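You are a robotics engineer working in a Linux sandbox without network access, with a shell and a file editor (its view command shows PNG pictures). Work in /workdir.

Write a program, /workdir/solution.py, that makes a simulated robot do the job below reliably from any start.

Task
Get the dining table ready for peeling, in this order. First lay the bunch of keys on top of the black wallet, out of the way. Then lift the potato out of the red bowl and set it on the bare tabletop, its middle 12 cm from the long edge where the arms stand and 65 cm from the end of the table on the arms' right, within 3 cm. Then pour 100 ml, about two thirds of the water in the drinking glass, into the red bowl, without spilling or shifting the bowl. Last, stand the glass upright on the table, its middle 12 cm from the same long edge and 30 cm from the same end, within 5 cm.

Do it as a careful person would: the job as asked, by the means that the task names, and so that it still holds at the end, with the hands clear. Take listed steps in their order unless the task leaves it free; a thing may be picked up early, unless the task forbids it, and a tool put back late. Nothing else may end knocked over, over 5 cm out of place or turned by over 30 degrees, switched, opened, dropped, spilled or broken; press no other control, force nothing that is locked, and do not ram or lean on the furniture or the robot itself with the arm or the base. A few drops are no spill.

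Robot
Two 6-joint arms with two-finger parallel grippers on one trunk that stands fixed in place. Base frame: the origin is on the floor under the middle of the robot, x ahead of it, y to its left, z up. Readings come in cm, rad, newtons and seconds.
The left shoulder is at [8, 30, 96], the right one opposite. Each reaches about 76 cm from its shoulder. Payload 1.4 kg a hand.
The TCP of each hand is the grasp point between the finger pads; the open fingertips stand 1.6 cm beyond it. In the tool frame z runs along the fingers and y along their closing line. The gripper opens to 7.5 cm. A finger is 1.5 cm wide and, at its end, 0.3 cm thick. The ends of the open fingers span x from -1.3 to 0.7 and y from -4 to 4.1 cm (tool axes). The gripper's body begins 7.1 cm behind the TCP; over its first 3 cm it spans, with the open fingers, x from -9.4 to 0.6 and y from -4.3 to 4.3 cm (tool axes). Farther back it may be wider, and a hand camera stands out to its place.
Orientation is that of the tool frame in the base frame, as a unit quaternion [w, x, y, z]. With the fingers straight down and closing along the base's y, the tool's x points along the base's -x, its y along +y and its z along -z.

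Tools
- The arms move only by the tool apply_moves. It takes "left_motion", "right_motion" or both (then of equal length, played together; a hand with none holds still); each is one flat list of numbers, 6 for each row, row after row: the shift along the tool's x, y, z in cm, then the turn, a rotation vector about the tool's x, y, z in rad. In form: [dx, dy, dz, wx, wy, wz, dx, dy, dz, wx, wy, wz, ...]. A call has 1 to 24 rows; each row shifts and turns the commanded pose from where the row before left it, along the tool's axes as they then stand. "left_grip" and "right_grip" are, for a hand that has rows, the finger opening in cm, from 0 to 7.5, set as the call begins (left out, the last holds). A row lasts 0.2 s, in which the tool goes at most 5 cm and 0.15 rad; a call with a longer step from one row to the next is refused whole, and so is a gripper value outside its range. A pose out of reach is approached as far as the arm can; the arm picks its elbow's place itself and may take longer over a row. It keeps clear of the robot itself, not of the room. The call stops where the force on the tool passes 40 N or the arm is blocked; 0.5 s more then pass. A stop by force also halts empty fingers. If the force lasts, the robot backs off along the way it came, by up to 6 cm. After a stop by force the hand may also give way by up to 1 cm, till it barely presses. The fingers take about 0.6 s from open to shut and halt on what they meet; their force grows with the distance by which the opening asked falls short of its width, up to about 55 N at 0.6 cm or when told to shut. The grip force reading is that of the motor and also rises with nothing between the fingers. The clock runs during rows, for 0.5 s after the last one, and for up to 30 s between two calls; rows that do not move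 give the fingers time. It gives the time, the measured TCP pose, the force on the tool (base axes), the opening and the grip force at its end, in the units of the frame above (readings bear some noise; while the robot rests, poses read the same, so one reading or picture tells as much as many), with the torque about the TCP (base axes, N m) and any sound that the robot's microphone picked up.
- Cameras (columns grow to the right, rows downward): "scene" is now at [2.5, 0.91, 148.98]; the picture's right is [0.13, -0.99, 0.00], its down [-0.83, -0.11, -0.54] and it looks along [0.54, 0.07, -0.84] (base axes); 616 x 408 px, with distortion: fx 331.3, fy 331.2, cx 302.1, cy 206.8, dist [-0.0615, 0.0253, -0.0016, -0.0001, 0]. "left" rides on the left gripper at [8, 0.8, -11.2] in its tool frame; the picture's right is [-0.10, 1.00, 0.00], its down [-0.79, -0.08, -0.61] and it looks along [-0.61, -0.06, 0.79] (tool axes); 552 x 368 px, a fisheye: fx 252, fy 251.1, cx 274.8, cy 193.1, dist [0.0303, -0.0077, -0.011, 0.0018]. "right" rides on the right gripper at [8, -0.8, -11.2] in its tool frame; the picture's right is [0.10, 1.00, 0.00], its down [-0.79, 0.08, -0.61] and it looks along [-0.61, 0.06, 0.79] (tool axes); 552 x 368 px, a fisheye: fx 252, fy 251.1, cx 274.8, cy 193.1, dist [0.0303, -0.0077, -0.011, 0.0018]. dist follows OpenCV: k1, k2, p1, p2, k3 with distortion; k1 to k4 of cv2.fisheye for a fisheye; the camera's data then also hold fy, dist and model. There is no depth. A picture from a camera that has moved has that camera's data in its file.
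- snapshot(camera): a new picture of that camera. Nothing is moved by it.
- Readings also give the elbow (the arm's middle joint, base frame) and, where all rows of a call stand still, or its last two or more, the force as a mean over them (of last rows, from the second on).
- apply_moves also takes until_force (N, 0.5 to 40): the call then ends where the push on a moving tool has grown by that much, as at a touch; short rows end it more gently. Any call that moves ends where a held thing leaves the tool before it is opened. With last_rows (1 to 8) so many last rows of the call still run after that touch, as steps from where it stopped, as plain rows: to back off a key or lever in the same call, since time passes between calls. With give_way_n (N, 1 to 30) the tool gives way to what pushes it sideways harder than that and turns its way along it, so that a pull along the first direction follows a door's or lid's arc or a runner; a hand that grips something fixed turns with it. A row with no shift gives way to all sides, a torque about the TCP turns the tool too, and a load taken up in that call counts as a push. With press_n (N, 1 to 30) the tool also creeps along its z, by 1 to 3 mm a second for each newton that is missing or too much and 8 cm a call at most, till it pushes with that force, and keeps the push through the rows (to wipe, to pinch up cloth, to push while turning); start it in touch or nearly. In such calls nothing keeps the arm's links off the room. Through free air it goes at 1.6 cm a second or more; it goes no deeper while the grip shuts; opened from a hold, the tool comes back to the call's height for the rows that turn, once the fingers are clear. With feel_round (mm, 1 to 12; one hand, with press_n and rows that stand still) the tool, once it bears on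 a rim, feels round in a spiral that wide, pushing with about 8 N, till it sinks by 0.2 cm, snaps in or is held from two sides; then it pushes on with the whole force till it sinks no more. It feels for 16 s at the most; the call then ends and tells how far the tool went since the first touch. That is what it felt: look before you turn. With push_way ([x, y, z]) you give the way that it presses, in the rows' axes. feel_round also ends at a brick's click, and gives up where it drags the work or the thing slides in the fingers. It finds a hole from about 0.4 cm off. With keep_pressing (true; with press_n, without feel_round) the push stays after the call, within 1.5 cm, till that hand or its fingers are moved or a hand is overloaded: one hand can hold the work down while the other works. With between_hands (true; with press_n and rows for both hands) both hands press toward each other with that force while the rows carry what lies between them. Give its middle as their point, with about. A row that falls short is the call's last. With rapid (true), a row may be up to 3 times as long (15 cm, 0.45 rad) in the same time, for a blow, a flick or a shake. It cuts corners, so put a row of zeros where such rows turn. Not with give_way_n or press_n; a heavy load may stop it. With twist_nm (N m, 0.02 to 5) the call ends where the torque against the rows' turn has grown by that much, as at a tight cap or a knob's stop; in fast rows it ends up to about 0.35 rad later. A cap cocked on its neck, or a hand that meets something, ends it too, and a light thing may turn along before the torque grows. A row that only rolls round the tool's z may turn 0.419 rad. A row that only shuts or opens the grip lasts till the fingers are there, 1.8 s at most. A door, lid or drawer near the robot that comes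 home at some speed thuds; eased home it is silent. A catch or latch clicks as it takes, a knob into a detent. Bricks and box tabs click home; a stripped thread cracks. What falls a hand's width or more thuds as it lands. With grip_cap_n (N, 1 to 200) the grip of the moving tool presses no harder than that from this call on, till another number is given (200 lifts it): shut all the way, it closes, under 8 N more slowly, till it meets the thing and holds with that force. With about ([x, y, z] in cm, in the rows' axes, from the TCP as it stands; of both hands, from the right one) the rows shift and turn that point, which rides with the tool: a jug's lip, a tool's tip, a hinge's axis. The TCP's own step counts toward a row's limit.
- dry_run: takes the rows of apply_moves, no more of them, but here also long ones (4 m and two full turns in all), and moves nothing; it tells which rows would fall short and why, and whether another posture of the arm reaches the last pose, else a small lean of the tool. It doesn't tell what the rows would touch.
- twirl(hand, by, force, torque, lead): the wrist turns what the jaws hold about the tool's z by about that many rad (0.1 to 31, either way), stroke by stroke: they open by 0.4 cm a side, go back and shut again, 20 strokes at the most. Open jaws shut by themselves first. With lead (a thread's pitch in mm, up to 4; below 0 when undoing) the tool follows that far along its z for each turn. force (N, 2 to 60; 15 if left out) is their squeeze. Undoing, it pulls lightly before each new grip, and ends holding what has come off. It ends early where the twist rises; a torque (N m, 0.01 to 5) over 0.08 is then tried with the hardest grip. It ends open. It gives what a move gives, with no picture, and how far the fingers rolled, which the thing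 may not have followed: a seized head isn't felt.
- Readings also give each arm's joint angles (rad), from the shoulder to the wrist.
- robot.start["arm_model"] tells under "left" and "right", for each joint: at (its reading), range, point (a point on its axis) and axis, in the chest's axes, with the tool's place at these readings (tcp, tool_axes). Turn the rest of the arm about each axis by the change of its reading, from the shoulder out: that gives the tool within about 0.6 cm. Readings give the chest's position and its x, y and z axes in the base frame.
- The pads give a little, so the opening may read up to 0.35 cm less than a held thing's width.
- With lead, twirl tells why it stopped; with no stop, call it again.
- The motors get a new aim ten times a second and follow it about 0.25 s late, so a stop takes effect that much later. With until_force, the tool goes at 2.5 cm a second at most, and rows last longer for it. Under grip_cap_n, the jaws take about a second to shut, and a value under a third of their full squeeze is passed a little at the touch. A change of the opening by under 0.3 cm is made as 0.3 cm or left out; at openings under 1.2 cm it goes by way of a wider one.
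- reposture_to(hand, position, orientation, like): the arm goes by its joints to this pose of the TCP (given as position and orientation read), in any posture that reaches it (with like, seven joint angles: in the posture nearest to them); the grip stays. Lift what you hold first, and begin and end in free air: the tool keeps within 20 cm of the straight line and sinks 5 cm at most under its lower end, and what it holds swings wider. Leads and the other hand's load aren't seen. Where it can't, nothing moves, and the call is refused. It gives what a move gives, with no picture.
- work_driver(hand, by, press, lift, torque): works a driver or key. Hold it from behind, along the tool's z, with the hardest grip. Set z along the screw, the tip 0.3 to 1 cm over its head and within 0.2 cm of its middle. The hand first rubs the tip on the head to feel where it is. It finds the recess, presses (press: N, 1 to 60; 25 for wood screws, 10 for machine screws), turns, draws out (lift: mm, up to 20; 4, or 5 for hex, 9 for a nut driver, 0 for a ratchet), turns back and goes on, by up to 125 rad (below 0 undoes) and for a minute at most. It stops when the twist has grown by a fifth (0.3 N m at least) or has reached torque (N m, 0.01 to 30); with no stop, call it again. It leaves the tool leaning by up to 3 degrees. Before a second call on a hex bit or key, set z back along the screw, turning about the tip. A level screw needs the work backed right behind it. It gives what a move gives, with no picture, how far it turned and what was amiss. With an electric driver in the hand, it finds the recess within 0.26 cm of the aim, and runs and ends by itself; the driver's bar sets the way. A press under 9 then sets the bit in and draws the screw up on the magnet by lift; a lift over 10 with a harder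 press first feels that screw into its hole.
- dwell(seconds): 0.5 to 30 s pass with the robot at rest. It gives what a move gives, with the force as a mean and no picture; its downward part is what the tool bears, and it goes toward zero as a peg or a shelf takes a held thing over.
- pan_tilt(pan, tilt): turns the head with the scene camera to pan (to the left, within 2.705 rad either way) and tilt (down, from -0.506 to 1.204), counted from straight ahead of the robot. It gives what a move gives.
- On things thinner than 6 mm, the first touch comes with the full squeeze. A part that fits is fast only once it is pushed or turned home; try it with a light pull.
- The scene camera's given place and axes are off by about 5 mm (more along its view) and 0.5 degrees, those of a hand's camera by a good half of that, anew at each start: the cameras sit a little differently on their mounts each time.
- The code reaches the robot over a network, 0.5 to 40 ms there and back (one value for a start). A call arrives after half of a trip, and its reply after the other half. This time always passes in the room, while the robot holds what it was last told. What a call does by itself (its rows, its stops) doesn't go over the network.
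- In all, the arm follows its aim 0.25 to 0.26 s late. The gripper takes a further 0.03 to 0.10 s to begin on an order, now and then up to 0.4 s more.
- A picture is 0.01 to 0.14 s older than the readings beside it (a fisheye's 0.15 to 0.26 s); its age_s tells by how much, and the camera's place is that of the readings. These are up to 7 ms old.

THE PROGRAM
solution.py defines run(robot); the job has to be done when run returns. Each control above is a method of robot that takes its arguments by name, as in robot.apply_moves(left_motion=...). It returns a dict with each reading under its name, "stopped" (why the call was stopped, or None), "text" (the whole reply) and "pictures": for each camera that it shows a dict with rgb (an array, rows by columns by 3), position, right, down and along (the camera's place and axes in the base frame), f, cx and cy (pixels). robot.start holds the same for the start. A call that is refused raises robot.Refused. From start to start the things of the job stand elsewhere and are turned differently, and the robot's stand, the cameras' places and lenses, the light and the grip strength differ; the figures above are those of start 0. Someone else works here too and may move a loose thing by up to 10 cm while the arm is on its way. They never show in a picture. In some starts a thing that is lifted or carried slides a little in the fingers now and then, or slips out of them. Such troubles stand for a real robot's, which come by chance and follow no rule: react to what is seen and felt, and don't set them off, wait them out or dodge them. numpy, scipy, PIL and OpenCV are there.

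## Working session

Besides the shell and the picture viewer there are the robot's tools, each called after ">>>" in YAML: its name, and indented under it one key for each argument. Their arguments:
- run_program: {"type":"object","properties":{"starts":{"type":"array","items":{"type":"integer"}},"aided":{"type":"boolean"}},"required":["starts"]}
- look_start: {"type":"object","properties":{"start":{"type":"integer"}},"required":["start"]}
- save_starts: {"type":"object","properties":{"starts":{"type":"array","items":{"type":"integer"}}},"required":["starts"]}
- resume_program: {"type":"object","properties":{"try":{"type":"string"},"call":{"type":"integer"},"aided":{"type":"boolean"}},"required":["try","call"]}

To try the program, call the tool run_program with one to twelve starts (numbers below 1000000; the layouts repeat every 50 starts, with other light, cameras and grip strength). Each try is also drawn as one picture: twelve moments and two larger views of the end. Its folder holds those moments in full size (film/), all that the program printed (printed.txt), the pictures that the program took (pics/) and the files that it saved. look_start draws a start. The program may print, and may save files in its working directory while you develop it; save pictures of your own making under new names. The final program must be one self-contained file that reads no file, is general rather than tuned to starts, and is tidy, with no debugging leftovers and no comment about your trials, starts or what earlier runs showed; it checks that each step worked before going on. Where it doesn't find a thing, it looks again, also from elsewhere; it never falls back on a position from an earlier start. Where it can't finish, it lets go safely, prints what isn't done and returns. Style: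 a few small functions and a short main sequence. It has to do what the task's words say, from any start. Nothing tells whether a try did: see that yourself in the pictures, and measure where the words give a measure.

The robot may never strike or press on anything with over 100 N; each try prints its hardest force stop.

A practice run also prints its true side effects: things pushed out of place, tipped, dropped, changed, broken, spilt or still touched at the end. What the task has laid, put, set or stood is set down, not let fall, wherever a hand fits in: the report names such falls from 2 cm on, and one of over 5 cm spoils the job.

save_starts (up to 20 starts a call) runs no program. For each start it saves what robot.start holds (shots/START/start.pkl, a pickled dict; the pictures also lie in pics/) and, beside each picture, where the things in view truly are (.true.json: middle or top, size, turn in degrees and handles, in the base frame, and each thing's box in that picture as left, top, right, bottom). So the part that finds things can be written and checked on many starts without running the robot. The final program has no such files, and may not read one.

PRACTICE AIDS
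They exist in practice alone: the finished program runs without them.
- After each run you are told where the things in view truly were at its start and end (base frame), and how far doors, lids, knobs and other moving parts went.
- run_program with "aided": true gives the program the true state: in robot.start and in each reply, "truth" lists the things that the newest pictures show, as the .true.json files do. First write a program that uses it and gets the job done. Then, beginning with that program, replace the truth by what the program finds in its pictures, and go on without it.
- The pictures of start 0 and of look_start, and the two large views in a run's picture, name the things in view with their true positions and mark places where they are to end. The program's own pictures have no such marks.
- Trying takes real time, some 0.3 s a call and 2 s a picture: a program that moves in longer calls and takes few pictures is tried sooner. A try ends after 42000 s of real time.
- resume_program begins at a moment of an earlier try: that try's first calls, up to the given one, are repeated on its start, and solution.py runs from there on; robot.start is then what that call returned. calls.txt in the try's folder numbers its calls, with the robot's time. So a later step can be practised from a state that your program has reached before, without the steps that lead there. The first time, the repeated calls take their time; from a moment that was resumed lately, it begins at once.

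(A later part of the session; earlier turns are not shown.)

```bash
cd /workdir/dev; cat p4_job.py
```

```text
# ---------------------------------------------------------------- the scene

ROOM_AIM, TABLE_AIMS = (0.0, 0.3), ((0.0, 0.85), (-0.5, 0.95), (0.35, 0.95))     # the head's pan and tilt
# The things in the order of search, each with those that could be taken for it.
DECOYS = {BOWL: set(), POTATO: set(), WALLET: set(), GLASS: {BOWL, WALLET}, KEYS: {BOWL, POTATO, GLASS}}
HAND_HULL = np.concatenate([np.linspace(a, b, 5) * [1, side, 1] for side in (1, -1) for a, b in (
    ((0.7, 4.1, 1.6), (0.7, 6.3, -6)), ((0.7, 6.3, -7), (0.7, 0, -7)), ((3, 3.5, -9), (10.2, 3.5, -12.3)),
    ((10.2, 0, -12.3), (4, 3.5, -24)))])


def hull_of(thing, margin=0.0):
    """Points on an upright cylinder round a thing, from its foot."""
    heights = np.array([[-margin], [thing.height + margin]])
    return circle(thing.radius + margin, np.arange(0, 6.3, 0.3), heights).reshape(-1, 3)


class Scene:
    """The two arms, the table, and where each thing on it was last seen."""

    def __init__(self, robot):
        self.robot, self.left, self.right = robot, Arm(robot, "left"), Arm(robot, "right")
        self.corner, self.head_lean, self.head_drop = None, np.eye(3), 0.0
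        self.poses, self.fallen, self.key_grips_tried = {}, set(), []
        self.water_at_first = self.water = None

    def head_view(self, pan, tilt):
        self.robot.pan_tilt(pan=pan, tilt=tilt)
        self.robot.dwell(seconds=0.5)
        view = View(self.robot.snapshot(camera="scene")["pictures"]["scene"])
        view.place, view.axes = view.place - self.head_drop * UP, view.axes @ self.head_lean
        return view

    def measure_table(self):
        """Find the table's corner, and with it the errors of the head camera's mount."""
        views = [self.head_view(*aim) for aim in (ROOM_AIM, *TABLE_AIMS[::-1])]
        lean = turn(np.median([turn_of(view.axes.T @ true_axes(view, 3)) for view in views], 0))
        for view in views:
            view.axes = view.axes @ lean
        corner, fit = find_table(views)
        if fit < 0.2:
            raise Failed("the table is not in sight")
        self.corner, self.head_lean, self.head_drop = corner[:2], lean, corner[2] - TOP

    def find(self, view, thing, near=None, within=20):
        """Search the part of the table that the arms reach, or round a spot. Notes the pose if the thing is there."""
        low, high = self.corner + 1, np.array([82, self.corner[1] + TABLE_LENGTH - 1])
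        if near is not None:
            low, high = np.maximum(low, near[:2] - within), np.minimum(high, near[:2] + within)
        pose, score = thing.find(view, low, high, self.poses)
        if score > thing.sure[view.fisheye]:
            self.poses[thing] = pose
        return score > thing.sure[view.fisheye]

    def lookouts(self):
        """Views of the table, each with the spot round which to search it: the head's first, then the hands'."""
        for aim in TABLE_AIMS:
            yield self.head_view(*aim), None
        for arm, out in ((self.left, 1), (self.right, -1)):
            self.wake(arm)
            for y in (10 * out, 38 * out):
                arm.fly(xyz(self.corner[0] - 2, y, TOP + 20), hand_axes(0, 1.05))
                yield self.hand_view(arm), np.array([self.corner[0] + 15, y])
            arm.park()

    def survey(self, needed):
        """Park the arms and find the things anew, looking from elsewhere for needed ones. Returns those not found."""
        self.left.park()
        self.right.park()
        if self.corner is None:
            self.measure_table()
        missing = list(DECOYS)
        for view, near in self.lookouts():
            for thing in list(missing):
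                if self.find(self.without(view, DECOYS[thing] - set(missing), 2), thing, near):
                    missing.remove(thing)
            if not needed.intersection(missing):
                break
        self.left.park()
        self.right.park()
        return needed.intersection(missing)

    def without(self, view, things, margin):
        """A copy of a view with some things masked out."""
        view = copy.deepcopy(view)
        for thing in things:
            view.hide(self.place(thing) + hull_of(thing, 0.3), margin)
        return view

    def place(self, thing):
        return xyz(*self.poses[thing][:2], TOP)

    def apart(self, thing, point):
        return norm(self.poses[thing][:2] - point[:2])

    def goal(self, from_edge, from_end):
        """A spot on the table, so far from its near edge and from its right end."""
        return xyz(*(self.corner + [from_edge, from_end]), TOP)

    def wake(self, arm):
        """Before its first use, an arm looks at the room from two poses to learn its joint offsets."""
        out = np.sign(arm.pivots[0, 1])
        for x, y, heading, pitch in ((36, 26, 0, 0.7), (38, 20, -0.44, 0.87))[len(arm.sightings):]:
            arm.swing(arm.joints_for(xyz(x, out * y, TOP + 24), hand_axes(out * heading, pitch)))
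            arm.calibrate(arm.look())

    def hand_view(self, arm):
        """A picture from the hand, with what it holds masked out; it also refines the joint offsets."""
        view = arm.look()
        if arm.load:
            view.hide(arm.load.hull(*arm.pose()), 3)
        arm.calibrate(self.without(view, self.poses, 6))
        return arm.placed(view)

    def confirms(self, view, thing, within=2.0):
        """Find a thing again in a view from the hand, and tell whether it is still about where it was."""
        before = self.poses[thing]
        return self.find(view, thing, before, 13) and self.apart(thing, before) < within

    def gap(self, arm, position, axes, ignored=()):
        """How near a pose brings the hand, or its load, to the things."""
        points, gaps = position + HAND_HULL @ axes.T, [np.inf]
        if arm.load:
            points = np.r_[points, arm.load.hull(position, axes)]
        for thing in set(self.poses) - set(ignored):
            offsets = points - self.place(thing)
            gaps.append(np.maximum(norm(offsets[:, :2]) - thing.radius, offsets[:, 2] - thing.height).min())
        return min(gaps)

    def choose(self, arm, options, ignored=()):
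        """Of some (cost, position, axes), the cheapest pose that the arm reaches with room round the hand."""
        costs = [cost + 3 * max(0, 2 - self.gap(arm, *pose, ignored)) ** 2 for cost, *pose in options]
        best, lowest = None, np.inf
        for index in np.argsort(costs):
            if costs[index] > lowest:
                break
            position, axes = options[index][1:]
            bend = min(arm.bend(position + circle(0.5, arm.bearing(position), up), axes) for up in (-2, 2.5))
            cost = costs[index] + 10 * max(0, BENT - bend) ** 2
            if bend > 0.4 and cost < lowest:
                best, lowest = (position, axes), cost
        if best is None:
            raise Failed(f"the {arm.side} arm does not reach far enough")
        return best

    def able_arm(self, point, plan):
        """The arm nearer to a point, or else the other, if it can do what a plan asks."""
        for arm in sorted((self.left, self.right), key=lambda arm: norm(point - arm.pivots[0])):
            self.wake(arm)
            with contextlib.suppress(Failed):
                plan(arm)
                return arm
            arm.park()
        raise Failed("neither arm reaches far enough")

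    def close_in(self, arm, thing, plan, back, up, pitch=None):
        """Hover behind a planned pose and look, if need be from aside too. Returns the pose and the view."""
        for aside, farther in ((0, 0), (0, 0), (0.4, 3), (-0.4, 3), (0, 5)):
            position, axes = plan(arm)
            heading = heading_of(axes) + aside
            arm.fly(position - circle(back + farther, heading, -up - farther),
                    hand_axes(heading, pitch or -np.arcsin(axes[2, 2])))
            view = self.hand_view(arm)
            if self.confirms(view, thing):
                return *plan(arm), view
        raise Failed(f"the hand's camera does not find the {thing.name}")


# ---------------------------------------------------------------- holding and setting down

def heading_of(axes):
    return np.arctan2(-axes[0, 1], axes[1, 1])


def off_line(angle):
    """The angle between two lines, within a quarter turn."""
    return (angle + np.pi / 2) % np.pi - np.pi / 2


class Load:
    """What a hand holds: its foot and its axes in tool axes, and a bare spot where it could be left."""

    def __init__(self, thing, foot, axes, refuge):
        self.thing, self.foot, self.axes, self.refuge = thing, foot, axes, refuge

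    def hull(self, position, axes):
        return position + (self.foot + hull_of(self.thing, 0.3) @ self.axes.T) @ axes.T

    def hand_pose(self, foot, axes):
        """The hand's pose that gives the load this pose."""
        return foot - axes @ self.axes.T @ self.foot, axes @ self.axes.T


def reach_round(arm, thing, start, position, axes, opening=OPEN):
    """Line up at a start, and move the open fingers from there round a thing."""
    arm.settle(start, axes, within=0.35, grip=opening)
    if arm.move(position, axes, speed=5) or norm(arm.pose()[0] - position) > 1.6:
        raise Failed(f"the fingers do not get round the {thing.name}")
    if norm(arm.pose()[0] - position) > 0.5:
        arm.move(position, axes)
    arm.rest(1.5)


def take(scene, arm, thing, foot, forces, refuge):
    """Shut the fingers on a thing, with one force after the other. A round thing slides to their middle."""
    for force in forces:
        arm.grip(0, 5, grip_cap_n=force)
    position, axes = arm.pose()
    centring = 1 if thing is KEYS else [1, 0, 1]
    arm.load = Load(thing, axes.T @ (foot - position) * centring, axes.T @ turn(heading_of(axes) * UP), refuge)
    del scene.poses[thing]
    scene.fallen.discard(thing)
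    check_hold(arm)


def holds(arm):
    return arm.load and arm.read("width") > 0.1 + 0.3 * arm.load.thing.height and arm.read("gripper_force") > 2


def check_hold(arm):
    if not holds(arm):
        raise Failed(f"the hand does not hold the {arm.load.thing.name}")


def lift(arm, height):
    """Raise the load till its foot is that high over the table."""
    position, axes = arm.pose()
    position[2] = TOP + height - (axes @ arm.load.foot)[2]
    arm.settle(arm.within_reach(position, axes), axes, within=0.7, speed=5)
    check_hold(arm)


def carry(arm, position, axes):
    stopped = arm.move(arm.within_reach(position, axes), axes, speed=8, spin=0.25)
    check_hold(arm)
    if stopped:
        raise Failed(f"carrying the {arm.load.thing.name} is stopped: {stopped}")


def ferry(scene, arm, position, axes):
    """Carry the load over to above a pose, as low as the things on the way allow."""
    here, now = arm.pose()
    way = [(here + share * (position - here), turn(share * turn_of(axes @ now.T)) @ now)
           for share in np.linspace(0, 1, 12)]
    lowest = GLASS_LOW if arm.load.thing is GLASS else 2.5
    for height in np.arange(lowest, 13, 0.5):
        z = TOP + height - (axes @ arm.load.foot)[2]
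        if z > position[2] + lowest - 0.5 and min(scene.gap(arm, xyz(*p[:2], z), a) for p, a in way) > 1.3:
            break
    if abs(z - here[2]) > 0.7:
        lift(arm, height)
    carry(arm, xyz(*position[:2], z), axes)


def landing(scene, arm, goal, slack, ignored=()):
    """The hand's pose that stands its load at a goal, or up to slack beside it."""
    leans = [0] if arm.load.thing is GLASS else [0, 0.05, 0.1]
    options = [(aside ** 2 + 15 * lean + 2 * (x * x + y * y), *arm.load.hand_pose(
        goal + slack * xyz(x, y, 0), turn((arm.bearing(goal) + aside) * UP) @ turn([0, -lean, 0])))
        for aside, lean, x, y in grid(np.arange(-0.75, 0.8, 0.15), leans, *[np.linspace(-1, 1, 5)] * 2)
        if np.hypot(x, y) <= 1]
    return scene.choose(arm, options, ignored)


def set_down(scene, arm, position, axes):
    """Lower the load onto a pose below it till it stands, ease off, open, and draw the hand back."""
    if arm.pose()[0][2] > position[2] + 0.8:
        arm.poise(position, axes)
    check_hold(arm)
    excess = arm.touch_down(position, axes, 0.7, firm=1.6 if arm.load.thing is GLASS else 0.45)
    arm.move(arm.pose()[0] + excess * UP, speed=3)
    scene.poses[arm.load.thing] = np.r_[position + axes @ arm.load.foot, 0]
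    release(arm)


def put(scene, arm, goal, slack):
    """Carry the load to a goal on the table, and set it down there or up to slack beside it."""
    ferry(scene, arm, *landing(scene, arm, goal, slack))
    if arm.load.thing is GLASS:
        check_glass(scene, arm)
    set_down(scene, arm, *landing(scene, arm, goal, slack))


def release(arm):
    """Open the fingers, and draw them away: up from a flat thing, back from a tall one."""
    here, axes = arm.pose()
    thing, arm.load = arm.load and arm.load.thing, None
    arm.grip(min(OPEN, arm.read("width") + 2.5))
    arm.move(here + (circle(-9, heading_of(axes), 2) if thing is GLASS else 3 * UP - 4 * axes[:, 2]), speed=5)
    arm.grip(OPEN, 2)


def let_go(scene, arm):
    """After trouble: leave what the hand still holds on a bare spot, and get the hand clear."""
    for slack in (3, 6):
        if holds(arm):
            with contextlib.suppress(Failed, scene.robot.Refused):
                put(scene, arm, arm.load.refuge, slack)
    if arm.load:
        scene.fallen.add(arm.load.thing)
    if arm.load or arm.pose()[0][2] < TOP + GLASS.height:
        with contextlib.suppress(Failed, scene.robot.Refused):
            release(arm)


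# ---------------------------------------------------------------- the keys

KEY_GRIPS = np.radians([20, 68, 112])        # angles from the fingers to the bunch at which it sits firm
TABLE_MIDDLE = (8, 70)                       # a spot that both arms reach


def keys_off_wallet(scene):
    return off_wallet(scene.poses[WALLET], scene.place(KEYS))


def keys_foot(scene):
    return scene.place(KEYS) + (keys_off_wallet(scene) < 0) * WALLET.height * UP


def keys_grasp(scene, arm):
    """With the fingertips by the keys' heads, or short of them where there is no room; best at an untried angle."""
    keys, yaw, options = keys_foot(scene), scene.poses[KEYS][3], []
    for aside, pitch, short in grid(np.radians(np.arange(-60, 61, 4)), np.radians([42, 38]), [0, 1, 2]):
        heading = arm.bearing(keys) + aside
        axes, skew = hand_axes(heading, pitch), abs(off_line(yaw - heading - KEY_GRIPS)).min()
        tried = sum(abs(off_line(yaw - heading - angle)) < 0.4 for angle in scene.key_grips_tried)
        tips = keys - circle(1, yaw, 0) - circle(short + np.copysign(0.25, np.cos(yaw - heading)), heading, 0)
        options.append((min(30 * skew ** 2, 4) + 0.7 * aside ** 2 - 8 * pitch + 3 * short + 1.5 * tried,
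                        tips - axes @ FINGER_TIP, axes))
    return scene.choose(arm, options, [KEYS, WALLET] if keys_off_wallet(scene) < 0 else [KEYS])


def keys_landing(scene, arm):
    return landing(scene, arm, scene.place(WALLET) + WALLET.height * UP, 2, [WALLET])


def pick_keys(scene, arm):
    """Right by the wallet the hand's low camera shows too little of the keys, and the head's view has to do."""
    if keys_off_wallet(scene) > KEYS.radius:
        position, axes, _ = scene.close_in(arm, KEYS, functools.partial(keys_grasp, scene), 5, 11)
    else:
        position, axes = keys_grasp(scene, arm)
        arm.fly(position + circle(-5, heading_of(axes), 11), axes)
    scene.key_grips_tried.append(scene.poses[KEYS][3] - heading_of(axes))
    arm.move(position + circle(-1, heading_of(axes), 4), axes)
    arm.poise(position, axes)
    arm.touch_down(position, axes, 0.9)
    take(scene, arm, KEYS, keys_foot(scene), (8, 20), scene.goal(*TABLE_MIDDLE))


def lay_keys(scene):
    """Pick up the keys, stop beside the wallet to see just where it is, and lay them on it."""
    arm = scene.able_arm(scene.place(WALLET), functools.partial(keys_grasp, scene))
    pick_keys(scene, arm)
    for aside in (-10, -7, 7):
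        position, axes = keys_landing(scene, arm)
        ferry(scene, arm, position + turn(heading_of(axes) * UP) @ [-1, aside, 0], axes)
        if scene.confirms(scene.hand_view(arm), WALLET):
            return set_down(scene, arm, *keys_landing(scene, arm))
    raise Failed("the hand's camera does not find the wallet")


def keys_are_laid(scene):
    return KEYS not in scene.fallen and keys_off_wallet(scene) < -1.3


# ---------------------------------------------------------------- the potato

POTATO_GOAL = (12, 65)
POTATO_GRIP = 2.4                            # height of the grasp over the potato's underside
BOWL_FLOOR = 0.5
HEAD_DOUBT = 1.1                             # a potato that seems this near the bowl's middle lies in the middle


def potato_grasp(scene, arm, potato, ignored, short):
    """Along the potato, and so far short of its middle."""
    along = arm.bearing(potato) + off_line(scene.poses[POTATO][3] - arm.bearing(potato))
    options = [(20 * aside ** 2 - 8 * pitch + beside ** 2,
                potato + turn(along * UP) @ [-short, short * beside, POTATO_GRIP], hand_axes(along + aside, pitch))
               for aside, pitch, beside in grid(np.linspace(-0.4, 0.4, 9), [0.77, 0.72, 0.66], [-0.5, 0, 0.5])]
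    return scene.choose(arm, options, ignored)


def move_potato(scene):
    """The head camera shows how the potato lies in the bowl, the hand's camera just where the bowl is.

    A potato that lies on the table with no room for the fingers is first drawn free by its end.
    """
    guide, floor = (BOWL, BOWL_FLOOR) if scene.apart(POTATO, scene.place(BOWL)) < 5.5 else (POTATO, 0)
    goal, seen, cramped = scene.goal(*POTATO_GOAL), scene.place(guide), False
    offset = scene.place(POTATO) - seen
    offset = offset * (1 - HEAD_DOUBT / max(norm(offset), HEAD_DOUBT)) + floor * UP

    def plan(arm):
        if scene.apart(guide, seen) > 3:
            raise Failed(f"the {guide.name} has been moved")
        return potato_grasp(scene, arm, scene.place(guide) + offset, [POTATO, guide], 2.5 * cramped)

    arm = scene.able_arm(seen, plan)
    cramped = scene.gap(arm, *plan(arm), [POTATO, guide]) < -0.7 and seen[0] > scene.corner[0] + 10
    position, axes, _ = scene.close_in(arm, guide, plan, 8, 11)
    reach_round(arm, POTATO, position - 5 * axes[:, 2], position, axes, opening=7)
    take(scene, arm, POTATO, position - POTATO_GRIP * UP, [10 if cramped else 25], goal)
    if cramped:
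        arm.move(position - circle(5, heading_of(axes), 0), speed=3)
        release(arm)
    else:
        put(scene, arm, goal, 1.4)


def potato_is_set(scene):
    return POTATO not in scene.fallen and scene.apart(POTATO, scene.goal(*POTATO_GOAL)) < 2.3


# ---------------------------------------------------------------- the glass

POUR, POUR_SHORT = 100.0, 18.0               # ml to pour, and the shortfall that calls for more
WRIST_LAG = 0.033                            # rad by which the loaded wrist ends short of its aim
LINGERING = 20.0                             # ml that still stand above the lip when the glass is taken back
POUR_STROKE = np.r_[eased(14), 1, 1, 1 - 0.6 * np.sin(np.linspace(0, np.pi / 2, 9)[1:])]
GLASS_GOAL = (12, 30)
GLASS_LOW = 1.8                              # carried this low, a glass that slips comes to stand on the table


def glass_grasp(scene, arm):
    """As low on the glass as the hand's camera allows."""
    glass, options = scene.place(GLASS), []
    for aside, pitch in grid(np.arange(-0.9, 1, 0.1), [0.47, 0.42, 0.37, 0.32]):
        axes = hand_axes(arm.bearing(glass) + aside, pitch)
        options.append((2 * aside ** 2 - 10 * pitch, glass + (1.7 - (HAND_HULL @ axes[2]).min()) * UP, axes))
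    return scene.choose(arm, options, [GLASS])


def gauge_water(scene, arm):
    """Look down on the standing glass, and note how much water it holds."""
    for back, up in ((12, 11), (10, 9), (14, 14)):
        view = scene.close_in(arm, GLASS, functools.partial(glass_grasp, scene), back, up, pitch=0.78)[2]
        level, clearness = water_level(view, scene.poses[GLASS])
        if clearness > 0.35:
            scene.water = water_held(level)
            scene.water_at_first = scene.water_at_first or scene.water
            return
    raise Failed("the water's surface does not show")


def pick_glass(scene, arm):
    position, axes, _ = scene.close_in(arm, GLASS, functools.partial(glass_grasp, scene), 9, 3)
    reach_round(arm, GLASS, position - circle(5.5, heading_of(axes), 0), position, axes)
    take(scene, arm, GLASS, scene.place(GLASS), (8, 35), scene.goal(*GLASS_GOAL))
    lift(arm, GLASS_LOW)
    check_glass(scene, arm)


def check_glass(scene, arm):
    """See that the glass still sits well in the fingers, or else stand it down on the spot. Returns the view."""
    view, (position, axes), load = scene.hand_view(arm), arm.pose(), arm.load
    whole = copy.copy(view)
    whole.unmask()
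    slide, fit = held_glass(whole, position + axes @ load.foot, axes @ load.axes)
    if fit > 0.25 and norm(slide) > 0.5:
        load.foot = load.foot + load.axes @ slide
        if slide[2] < -1:
            spot = xyz(*(position + axes @ load.foot)[:2], TOP)
            set_down(scene, arm, *load.hand_pose(spot, turn(heading_of(axes) * UP)))
            raise Failed("the glass has slid in the fingers")
    return view


def pouring_pose(load, bowl, heading, way, tilt):
    """The hand's pose with the glass tilted one way (an angle from the heading), and its lip over the bowl."""
    tilted = turn(heading * UP) @ turn(circle(tilt, way + np.pi / 2, 0))
    height = BOWL.height + 2 + (GLASS.height - 1) * np.cos(tilt)
    lip = bowl + circle(-2 - 5 * np.cos(tilt) ** 4, heading + way, height)
    return load.hand_pose(lip - tilted @ circle(GLASS.radius, way, GLASS.height), tilted)


def pouring_path(scene, arm):
    """The hand's pose for each tilt: to the left and, where the arm reaches, ahead, so the water misses the finger."""
    bowl = scene.place(BOWL)
    for way, aside in grid([1.1, 1.25, 1.4, 1.55], [0, 0.15, -0.15]):
        path = functools.partial(pouring_pose, arm.load, bowl, arm.bearing(bowl) + aside, way)
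        if min(arm.bend(*path(tilt)) for tilt in (1.4, 1, 0.5, 0)) > 0.85:
            return path
    raise Failed("the bowl is out of reach")


def tipping(arm, path, tilt):
    """The postures that take the glass from its present tilt to another."""
    start = np.arccos(min(1, arm.pose()[1][2] @ arm.load.axes[:, 2]))
    return arm.postures(lambda share: path(start + share * (tilt - start)))


def wait_by_bowl(scene, arm):
    """Bring the glass beside the bowl, low over the table, and make sure that the bowl is still there."""
    scene.find(scene.head_view(*TABLE_AIMS[0]), BOWL)
    for aim in TABLE_AIMS:
        bowl = scene.place(BOWL)
        facing = turn((arm.bearing(bowl) - 0.15) * UP)
        ferry(scene, arm, *arm.load.hand_pose(bowl + facing @ [-5, -15, 0], facing))
        views = scene.head_view(*aim), check_glass(scene, arm)
        if any(scene.find(view, BOWL, bowl, 13) for view in views) and scene.apart(BOWL, bowl) < 2.5:
            return
    raise Failed("the bowl is not in sight")


def pour(scene, arm):
    """Tip the glass and take it back in one brisk stroke, since a trickle would run down its outside."""
    wait_by_bowl(scene, arm)
    path = pouring_path(scene, arm)
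    lift(arm, BOWL.height + 1)
    carry(arm, *path(0))
    run_up = tilt_to_keep(scene.water) - 0.25
    last = tilt_to_keep(scene.water_at_first - POUR - LINGERING) + WRIST_LAG
    if not (arm.travel(tipping(arm, path, run_up), spin=0.25) or arm.settle(*path(run_up), within=0.5)):
        stroke = tipping(arm, path, last)
        arm.play([stroke(share) for share in POUR_STROKE])
    arm.travel(tipping(arm, path, 0), spin=0.3)
    check_hold(arm)


def pour_and_stand(scene):
    """Gauge the water, pour what is still due, stand the glass in its place and gauge it again."""
    arm = scene.right
    scene.wake(arm)
    gauge_water(scene, arm)
    if water_is_poured(scene) and glass_is_stood(scene):
        return
    pick_glass(scene, arm)
    if not water_is_poured(scene):
        pour(scene, arm)
    put(scene, arm, scene.goal(*GLASS_GOAL), 3)
    gauge_water(scene, arm)


def water_is_poured(scene):
    return scene.water is not None and scene.water_at_first - scene.water > POUR - POUR_SHORT


def glass_is_stood(scene):
    return GLASS not in scene.fallen and scene.apart(GLASS, scene.goal(*GLASS_GOAL)) < 4.2


# ---------------------------------------------------------------- the job

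Step = collections.namedtuple("Step", "name things do is_done")
STEPS = (Step("lay the keys on the wallet", {KEYS, WALLET}, lay_keys, keys_are_laid),
         Step("set the potato on the table", {POTATO, BOWL}, move_potato, potato_is_set),
         Step("pour the water into the bowl", {GLASS, BOWL}, pour_and_stand, water_is_poured),
         Step("stand the glass in its place", {GLASS}, pour_and_stand, glass_is_stood))


def run(robot):
    """Look at the table, work on the first step that is not done, and look again."""
    scene, to_do = Scene(robot), STEPS
    for attempts_left in range(14, -1, -1):
        try:
            lost = scene.survey(set().union(*(step.things for step in to_do)))
            if lost:
                print("Not found:", ", ".join(thing.name for thing in lost))
                break
            to_do = [step for step in STEPS if not step.is_done(scene)]
            if not (to_do and attempts_left):
                break
            to_do[0].do(scene)
        except (Failed, robot.Refused) as trouble:
            print("Trouble:", trouble)
            let_go(scene, scene.left)
            let_go(scene, scene.right)
    print("Not done: " + "; ".join(step.name for step in to_do) if to_do else "The table is ready.")
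```

```bash
cd /workdir/dev; cat p3_arm.py; cat dbg.py; cat mk.sh; cat x5.py
```

```text
# ---------------------------------------------------------------- the arms

JOINTS = [0, 1, 3, 4, 5, 6]                  # the third reading is no joint
LOOSE = [0, 4, 5, 6]                         # joints whose readings are off, and by about how much
LOOSE_BY = np.radians([0.4, 4, 1.5, 4])
STICKING = np.radians([0.2, 0.6, 0, 0.35, 0.35, 0.25, 0.25])    # how far each joint trails its aim
PARKED = np.array([-1.2, 0.1, 0, 1.5, 0.9, 1.57, 0])
ELBOW, BENT = 3, 1.0                         # with less bend than this in its elbow the arm swings easily
OPEN = 7.5
CLEAR = 18.0                                 # at this height over the table the hand clears everything
FINGER_TIP = np.array([0.7, 0, 1.6])         # the corner that touches first, in tool axes
FINGER_EDGES = np.array([np.linspace(a, b, 16) for a, b in (
    ((-4.22, 3.75, -4), (-1.58, 3.75, 0.3)), ((0.7, 4.02, 1.5), (0.7, 4.36, -0.8)),
    ((0.7, 4.36, -0.8), (0.7, 5.7, -4.2)))])
FINGER_BODY = np.array([(0.9, 0, 1.9), (-1.6, 0, 1.9), (0.9, 0.6, 1.9),
                        (0.9, 2.6, -4.5), (0.9, 2.8, -6.5), (-5.5, 0, -6.5)])


def hand_axes(heading, pitch):
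    """Tool axes with the fingers along a heading, pitched down, and closing level."""
    return Rotation.from_euler("ZY", [heading, np.pi / 2 + pitch]).as_matrix()


def eased(count):
    share = np.linspace(0, 1, count + 1)
    return share * share * (3 - 2 * share)


class Arm:
    """One arm. All poses are true ones: the joint offsets found so far are taken into account."""

    def __init__(self, robot, side):
        self.robot, self.side, self.state = robot, side, robot.start
        model, chest = robot.start["arm_model"][side], np.array(robot.start["chest position"])
        self.home, self.limits = np.array(model["at"]), np.array(model["range"])
        self.hinges, self.pivots = np.array(model["axis"]), model["point"] + chest
        self.home_tool = model["tcp"] + chest, turn(turn_of(np.transpose(model["tool_axes"])))
        self.offsets, self.lead, self.sightings = np.zeros(7), np.zeros(7), []
        self.mount = self.eye = self.load = None

    def read(self, name):
        return np.array(self.state[f"{self.side}_{name}"])

    def chain(self, joints):
        """Tool position and axes, and each joint's pivot and hinge, by the arm's model."""
        spin, shift, pivots, hinges = np.eye(3), np.zeros(3), [], []
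        for step, pivot, hinge in zip(turn(self.hinges * (joints - self.home)[:, None]), self.pivots, self.hinges):
            pivots.append(spin @ pivot + shift)
            hinges.append(spin @ hinge)
            spin, shift = spin @ step, shift + spin @ (pivot - step @ pivot)
        return spin @ self.home_tool[0] + shift, spin @ self.home_tool[1], np.array(pivots), np.array(hinges)

    def drift(self):
        """The offsets turn the hand everywhere, but leave its position right in the home posture."""
        return self.chain(self.home + self.offsets)[0] - self.home_tool[0]

    def pose(self):
        position, axes = self.chain(self.read("joint angles") + self.offsets)[:2]
        return position - self.drift(), axes

    def joints_for(self, position, axes, joints=None):
        """The joint readings at a pose, or None where it is out of reach."""
        joints, goal = np.array(self.home if joints is None else joints), position + self.drift()
        for _ in range(40):
            at, now, pivots, hinges = self.chain(joints + self.offsets)
            miss = np.r_[goal - at, 20 * turn_of(axes @ now.T)]
            if norm(miss) < 0.005:
                return joints
            rates = np.c_[np.cross(hinges, at - pivots), 20 * hinges][JOINTS]
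            step = np.linalg.solve(rates @ rates.T + 0.3 * np.eye(6), rates @ miss)
            joints[JOINTS] = np.clip(joints[JOINTS] + step * min(1, 0.4 / norm(step)),
                                     *(self.limits[JOINTS] + [0.04, -0.04]).T)
        return None

    def bend(self, position, axes):
        """The elbow's angle at a pose; zero where it is out of reach."""
        joints = self.joints_for(position, axes)
        return 0 if joints is None else joints[ELBOW]

    def bearing(self, point):
        return np.arctan2(point[1] - self.pivots[0, 1], point[0] - self.pivots[0, 0])

    def play(self, postures, grip=None, **options):
        """Go through a list of joint postures, one row each, aiming ahead by the joints' friction."""
        poses = []
        for joints, step in zip(postures, np.diff(postures, axis=0, prepend=postures[:1])):
            self.lead = np.clip(self.lead + 3 * step, -STICKING, STICKING)
            poses.append(self.chain(joints + self.lead)[:2])
        rows = [np.r_[a.T @ (q - p), turn_of(a.T @ b)] for (p, a), (q, b) in zip(poses, poses[1:])]
        if grip is not None:
            options[f"{self.side}_grip"] = float(grip)
        self.state = self.robot.apply_moves(**{f"{self.side}_motion": np.ravel(rows).tolist()}, **options)
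        if self.state["stopped"]:
            self.lead = np.zeros(7)
        return self.state["stopped"]

    def travel(self, posture_at, speed=12, spin=0.35, **options):
        """Follow a path of postures (a function of 0..1) at a mean speed in cm/s and rad/s, in gentle calls."""
        postures = np.array([posture_at(share) for share in np.linspace(0, 1, 9)])
        poses, bends = [self.chain(joints)[:2] for joints in postures], postures[:, ELBOW]
        rows = 40 * max(*(max(norm(q - p) / speed, norm(turn_of(b @ a.T)) / spin)
                          for (p, a), (q, b) in zip(poses, poses[1:])),
                        *abs(np.diff(bends)) / (0.3 * np.minimum(bends[1:], bends[:-1]) ** 2 + 0.05))
        calls = int(rows // 24) + 1
        for call in range(calls):
            shares = (call + eased(max(2, int(np.ceil(rows / calls))))) / calls
            stopped = self.play([posture_at(share) for share in shares], **options)
            if stopped:
                return stopped
        return None

    def swing(self, joints):
        start = self.read("joint angles")
        return self.travel(lambda share: start + share * (joints - start))

    def postures(self, pose_at):
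        """The path of postures that merges from where the hand is into a path of poses (both functions of 0..1)."""
        start = self.read("joint angles")

        def on_path(share):
            joints = self.joints_for(*pose_at(share), start)
            if joints is None:
                raise Failed(f"the {self.side} arm does not reach far enough")
            return joints

        joining = self.joints_for(*pose_at(0), start)
        off = 0 if joining is None else start - joining
        return lambda share: on_path(share) + (1 - share) * off if share else start

    def move(self, position, axes=None, **options):
        here, now = self.pose()
        twist = np.zeros(3) if axes is None else turn_of(axes @ now.T)
        path = self.postures(lambda share: (here + share * (position - here), turn(share * twist) @ now))
        return self.travel(path, **options)

    def settle(self, position, axes, within=0.25, **options):
        """Move, and make up for what the soft joints fall short."""
        for _ in range(5):
            stopped = self.move(position, axes, **options)
            here, now = self.pose()
            if stopped or max(norm(here - position), 12 * norm(turn_of(axes @ now.T))) < within:
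                break
        return stopped

    def within_reach(self, position, axes):
        """The position, drawn in toward the shoulder till the elbow is well bent."""
        for back in circle(np.arange(0, 15, 0.5), self.bearing(position), 0):
            if self.bend(position - back, axes) > BENT:
                return position - back
        raise Failed(f"the {self.side} arm does not reach far enough")

    def rise(self, height, **options):
        """Go up to a height over the table, if the hand is lower."""
        here, axes = self.pose()
        if here[2] < TOP + height - 1:
            return self.move(self.within_reach(xyz(*here[:2], TOP + height), axes), **options)

    def fly(self, position, axes):
        """Go to a pose; if it is not near, by way of a height that clears all the things."""
        if norm((position - self.pose()[0])[:2]) > 4:
            self.rise(CLEAR)
            above = self.within_reach(xyz(*position[:2], max(position[2], TOP + CLEAR)), axes)
            self.swing(self.joints_for(above, axes))
        if self.move(self.within_reach(position, axes), axes):
            raise Failed(f"the {self.side} arm is blocked")

    def park(self):
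        """Swing the arm aside, clear of the table and out of the head's view."""
        if norm(self.read("joint angles") - PARKED) > 0.2:
            self.rise(CLEAR)
            self.swing(PARKED)

    def poise(self, position, axes):
        """Come to rest just above a pose."""
        self.settle(position + 2.2 * UP, axes, within=0.4, speed=5)

    def touch_down(self, position, axes, below, firm=0.45):
        """From just above, go down till the hand trails its aim by firm cm. Returns how much more it trails.

        The first step only takes up the joints' friction.
        """
        trail = 0
        for height in (1, -below, -below - 0.7, -below - 1.4):
            if self.move(position + height * UP, axes, speed=3):
                return 0
            trail = max(0, trail) + self.pose()[0][2] - position[2] - height
            if height < 0 and trail > firm:
                break
        return max(0, trail - firm)

    def rest(self, seconds):
        self.state = self.robot.dwell(seconds=seconds)

    def grip(self, width, rows=5, **options):
        self.play([self.read("joint angles")] * (rows + 1), width, **options)
        return float(self.read("width"))

    def look(self):
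        """A picture from the hand's camera, with the gripper masked out."""
        self.rest(0.5)
        view = View(self.robot.snapshot(camera=self.side)["pictures"][self.side])
        position, axes = self.chain(self.read("joint angles"))[:2]
        view.place, view.axes = axes.T @ (view.place - position), axes.T @ view.axes
        if self.mount is None:
            self.mount = mount_shift(view)
        view.place += self.mount
        for side in (1, -1):
            view.hide((FINGER_BODY + [0, self.read("width") / 2 - 0.15, 0]) * [1, side, 1], 3)
        view.hide(grid([1.0, -9.4], [-6.3, -3, 0, 3, 6.3], [-5.4, -8, -11]), 3)
        self.eye = view.place, view.axes
        return self.placed(view)

    def placed(self, view):
        """Put the latest view's camera where the hand truly is."""
        position, axes = self.pose()
        view.place, view.axes = position + axes @ self.eye[0], axes @ self.eye[1]
        return view

    def calibrate(self, view):
        """Refit the joint offsets, with the orientation that the room's lines give in one more view."""
        axes = true_axes(view, 4 if len(self.sightings) > 1 else 13) @ self.eye[1].T
        self.sightings.append((self.read("joint angles"), axes))

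        def misses(loose):
            self.offsets[LOOSE] = loose
            off = [turn_of(self.chain(joints + self.offsets)[1] @ seen.T) for joints, seen in self.sightings]
            return np.r_[np.ravel(off) / np.radians(0.3), 0.5 * loose / LOOSE_BY]

        self.offsets[LOOSE] = least_squares(misses, self.offsets[LOOSE], loss="soft_l1", x_scale=0.01).x
        return self.placed(view)


def mount_shift(view):
    """How far a hand camera sits off its given place, by the open fingers' outline (view in tool axes)."""
    edges, shift = np.concatenate([FINGER_EDGES, FINGER_EDGES * [1, -1, 1]]), np.zeros(3)
    for sigma, spread in ((2.5, 0.25), (1.0, 0.1)):
        slopes = view.slopes(GREY, sigma)
        shift = climb(lambda s: abs(view.edge(slopes, edges - s[:, None, None])[0]).mean((1, 2))
                      - 0.1 * np.square(s).sum(1), shift, [spread] * 3, 12)[0]
    return shift




import pickle,time as _t
np.set_printoptions(precision=2,suppress=True,linewidth=170)
NAMES={'keys':'bunch of keys'}
class Rec:
    def __init__(s,robot):
        s.r=robot; s.log=[('start',{},robot.start)]; s.start=robot.start; s.Refused=robot.Refused; s.truth={}; s.note(robot.start); s.views=[]
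    def note(s,o): s.truth.update({t['name']:t for t in o.get('truth') or []})
    def __getattr__(s,n):
        def f(**k):
            o=getattr(s.r,n)(**k); s.log.append((n,k,o)); s.note(o)
            if o.get('stopped'): print('   [call',len(s.log)-1,'stopped:',o['stopped'],']')
            if 'sound' in o.get('text','').lower(): print('   [call',len(s.log)-1,[l for l in o['text'].split('\n') if 'sound' in l.lower()],']')
            return o
        return f
    def save(s): pickle.dump(s.log,open('log.pkl','wb')); pickle.dump(s.views,open('views.pkl','wb'))
REC=[None]
def N(): return len(REC[0].log)-1
def show(a,tag=''):
    p,R=a.pose(); print(N(),tag,a.side,'t',a.state['time'],'at',p,'ypr',Rotation.from_matrix(R@hand_axes(0,0).T).as_euler('ZYX',degrees=True),'w',a.read('width'),a.read('gripper_force'))
def keep(view,tag):
    d=dict(view.__dict__); d['rgb']=np.uint8(d['rgb']); d['clear']=np.uint8(d['clear']); REC[0].views.append((N(),tag,d,dict(REC[0].truth)))
def _wrapfind(cls):
    f=cls.find
    def g(s,view,lo,hi,kn=None):
        p,q=f(s,view,lo,hi,kn); t=REC[0].truth.get(NAMES.get(s.name,s.name))
        e=np.r_[p[:2]-t['centre'][:2],p[2]-79,(np.degrees(p[3])-t['yaw']+90)%180-90] if t else p
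        if view.fisheye or s is BOWL and N()>90 or q<s.sure[0]+.1 or (t and q>s.sure[0] and norm(e[:2])>1.2): print(N(),'  hand' if view.fisheye else '  head',s.name,'q %.2f'%q,e,'at',p[:2])
        if view.fisheye or s is BOWL: keep(view,s.name)
        return p,q
    cls.find=g
_wrapfind(Bunch); _wrapfind(Solid)
def _trace(name,after):
    f=globals()[name]
    def g(*a,**k):
        o=f(*a,**k); after(o,*a); return o
    globals()[name]=g
_trace('water_level',lambda o,*a:print(N(),'  level %.2f q %.2f ml %.1f'%(*o,water_held(o[0]))))
_trace('find_table',lambda o,*a:print(N(),'table',o[0]-(np.array(REC[0].truth['dining table']['top'])-[41,70,0] if REC[0].truth else 0),'%.2f'%o[1]))
_trace('set_down',lambda o,sc,arm,*a:print(N(),'set down at',a[0]))
_hv=Scene.hand_view
def hv(s,arm):
    v=_hv(s,arm)
    if arm.load and arm.load.thing is GLASS: keep(v,'held'); REC[0].views[-1][2].update(hand=arm.pose(),load=(arm.load.foot,arm.load.axes))
    return v
Scene.hand_view=hv
def _hg(o,view,foot,axes):
    t=REC[0].truth.get('glass'); print(N(),'  held slide',o[0],'q %.2f'%o[1],'tilt %.1f'%np.degrees(np.arccos(axes[2,2])),*([t['tilt'],'err',foot+axes@(o[0]+5.5*UP)-t['centre']] if t else []))
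_trace('held_glass',_hg)
_trace('pouring_path',lambda o,sc,arm:print(N(),'path',np.round(o.args[2:],2),'elbow %.2f'%arm.bend(*o(1.4)),'foot',arm.load.foot))
_take=take
def take(scene,arm,thing,foot,*a):
    t=REC[0].truth.get(NAMES.get(thing.name,thing.name)); p,A=arm.pose()
    try: _take(scene,arm,thing,foot,*a)
    finally: print(N(),'took',thing.name,arm.side,'tcp-truth',p-t['centre'] if t else p,'then',arm.pose()[0]-p,'w',arm.read('width'),'pitch %.0f'%np.degrees(-np.arcsin(A[2,2])),*(['delta %.0f'%((t['yaw']-np.degrees(heading_of(A)))%360)] if t else []))
_run=run
def run(robot):
    robot=REC[0]=Rec(robot); t=_t.process_time()
    try: _run(robot)
    finally: robot.save(); print('calls',N(),'cpu %.0f'%(_t.process_time()-t))
#!/bin/sh
cd /workdir/dev; cat p1_see.py p2_things.py p3_arm.py p4_job.py > sol.py; cat sol.py "$@" > ../solution.py; python3 -m py_compile ../solution.py

# dev only: drop the keys once near the wallet's edge, and stop when they are laid
_ferry=ferry; DROPPED=[]
def ferry(scene,arm,position,axes):
    if arm.load.thing is KEYS and not DROPPED:
        DROPPED.append(1); rng=np.random.default_rng(int(1e4*abs(position[0]))%9973); d=rng.uniform(1.5,8.5)
        position=keys_landing(scene,arm)[0]+circle(d,heading_of(axes)-np.pi/2+rng.uniform(-.7,.5),0)
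        _ferry(scene,arm,position,axes); arm.grip(7.5); print(N(),'DROP %.1f'%d,*[(t['name'],t['centre'],t['tilt']) for t in arm.state['truth'] if t['name'] in ('wallet','bunch of keys')])
        arm.grip(0); check_hold(arm)
    _ferry(scene,arm,position,axes)
STEPS=STEPS[:1]
```

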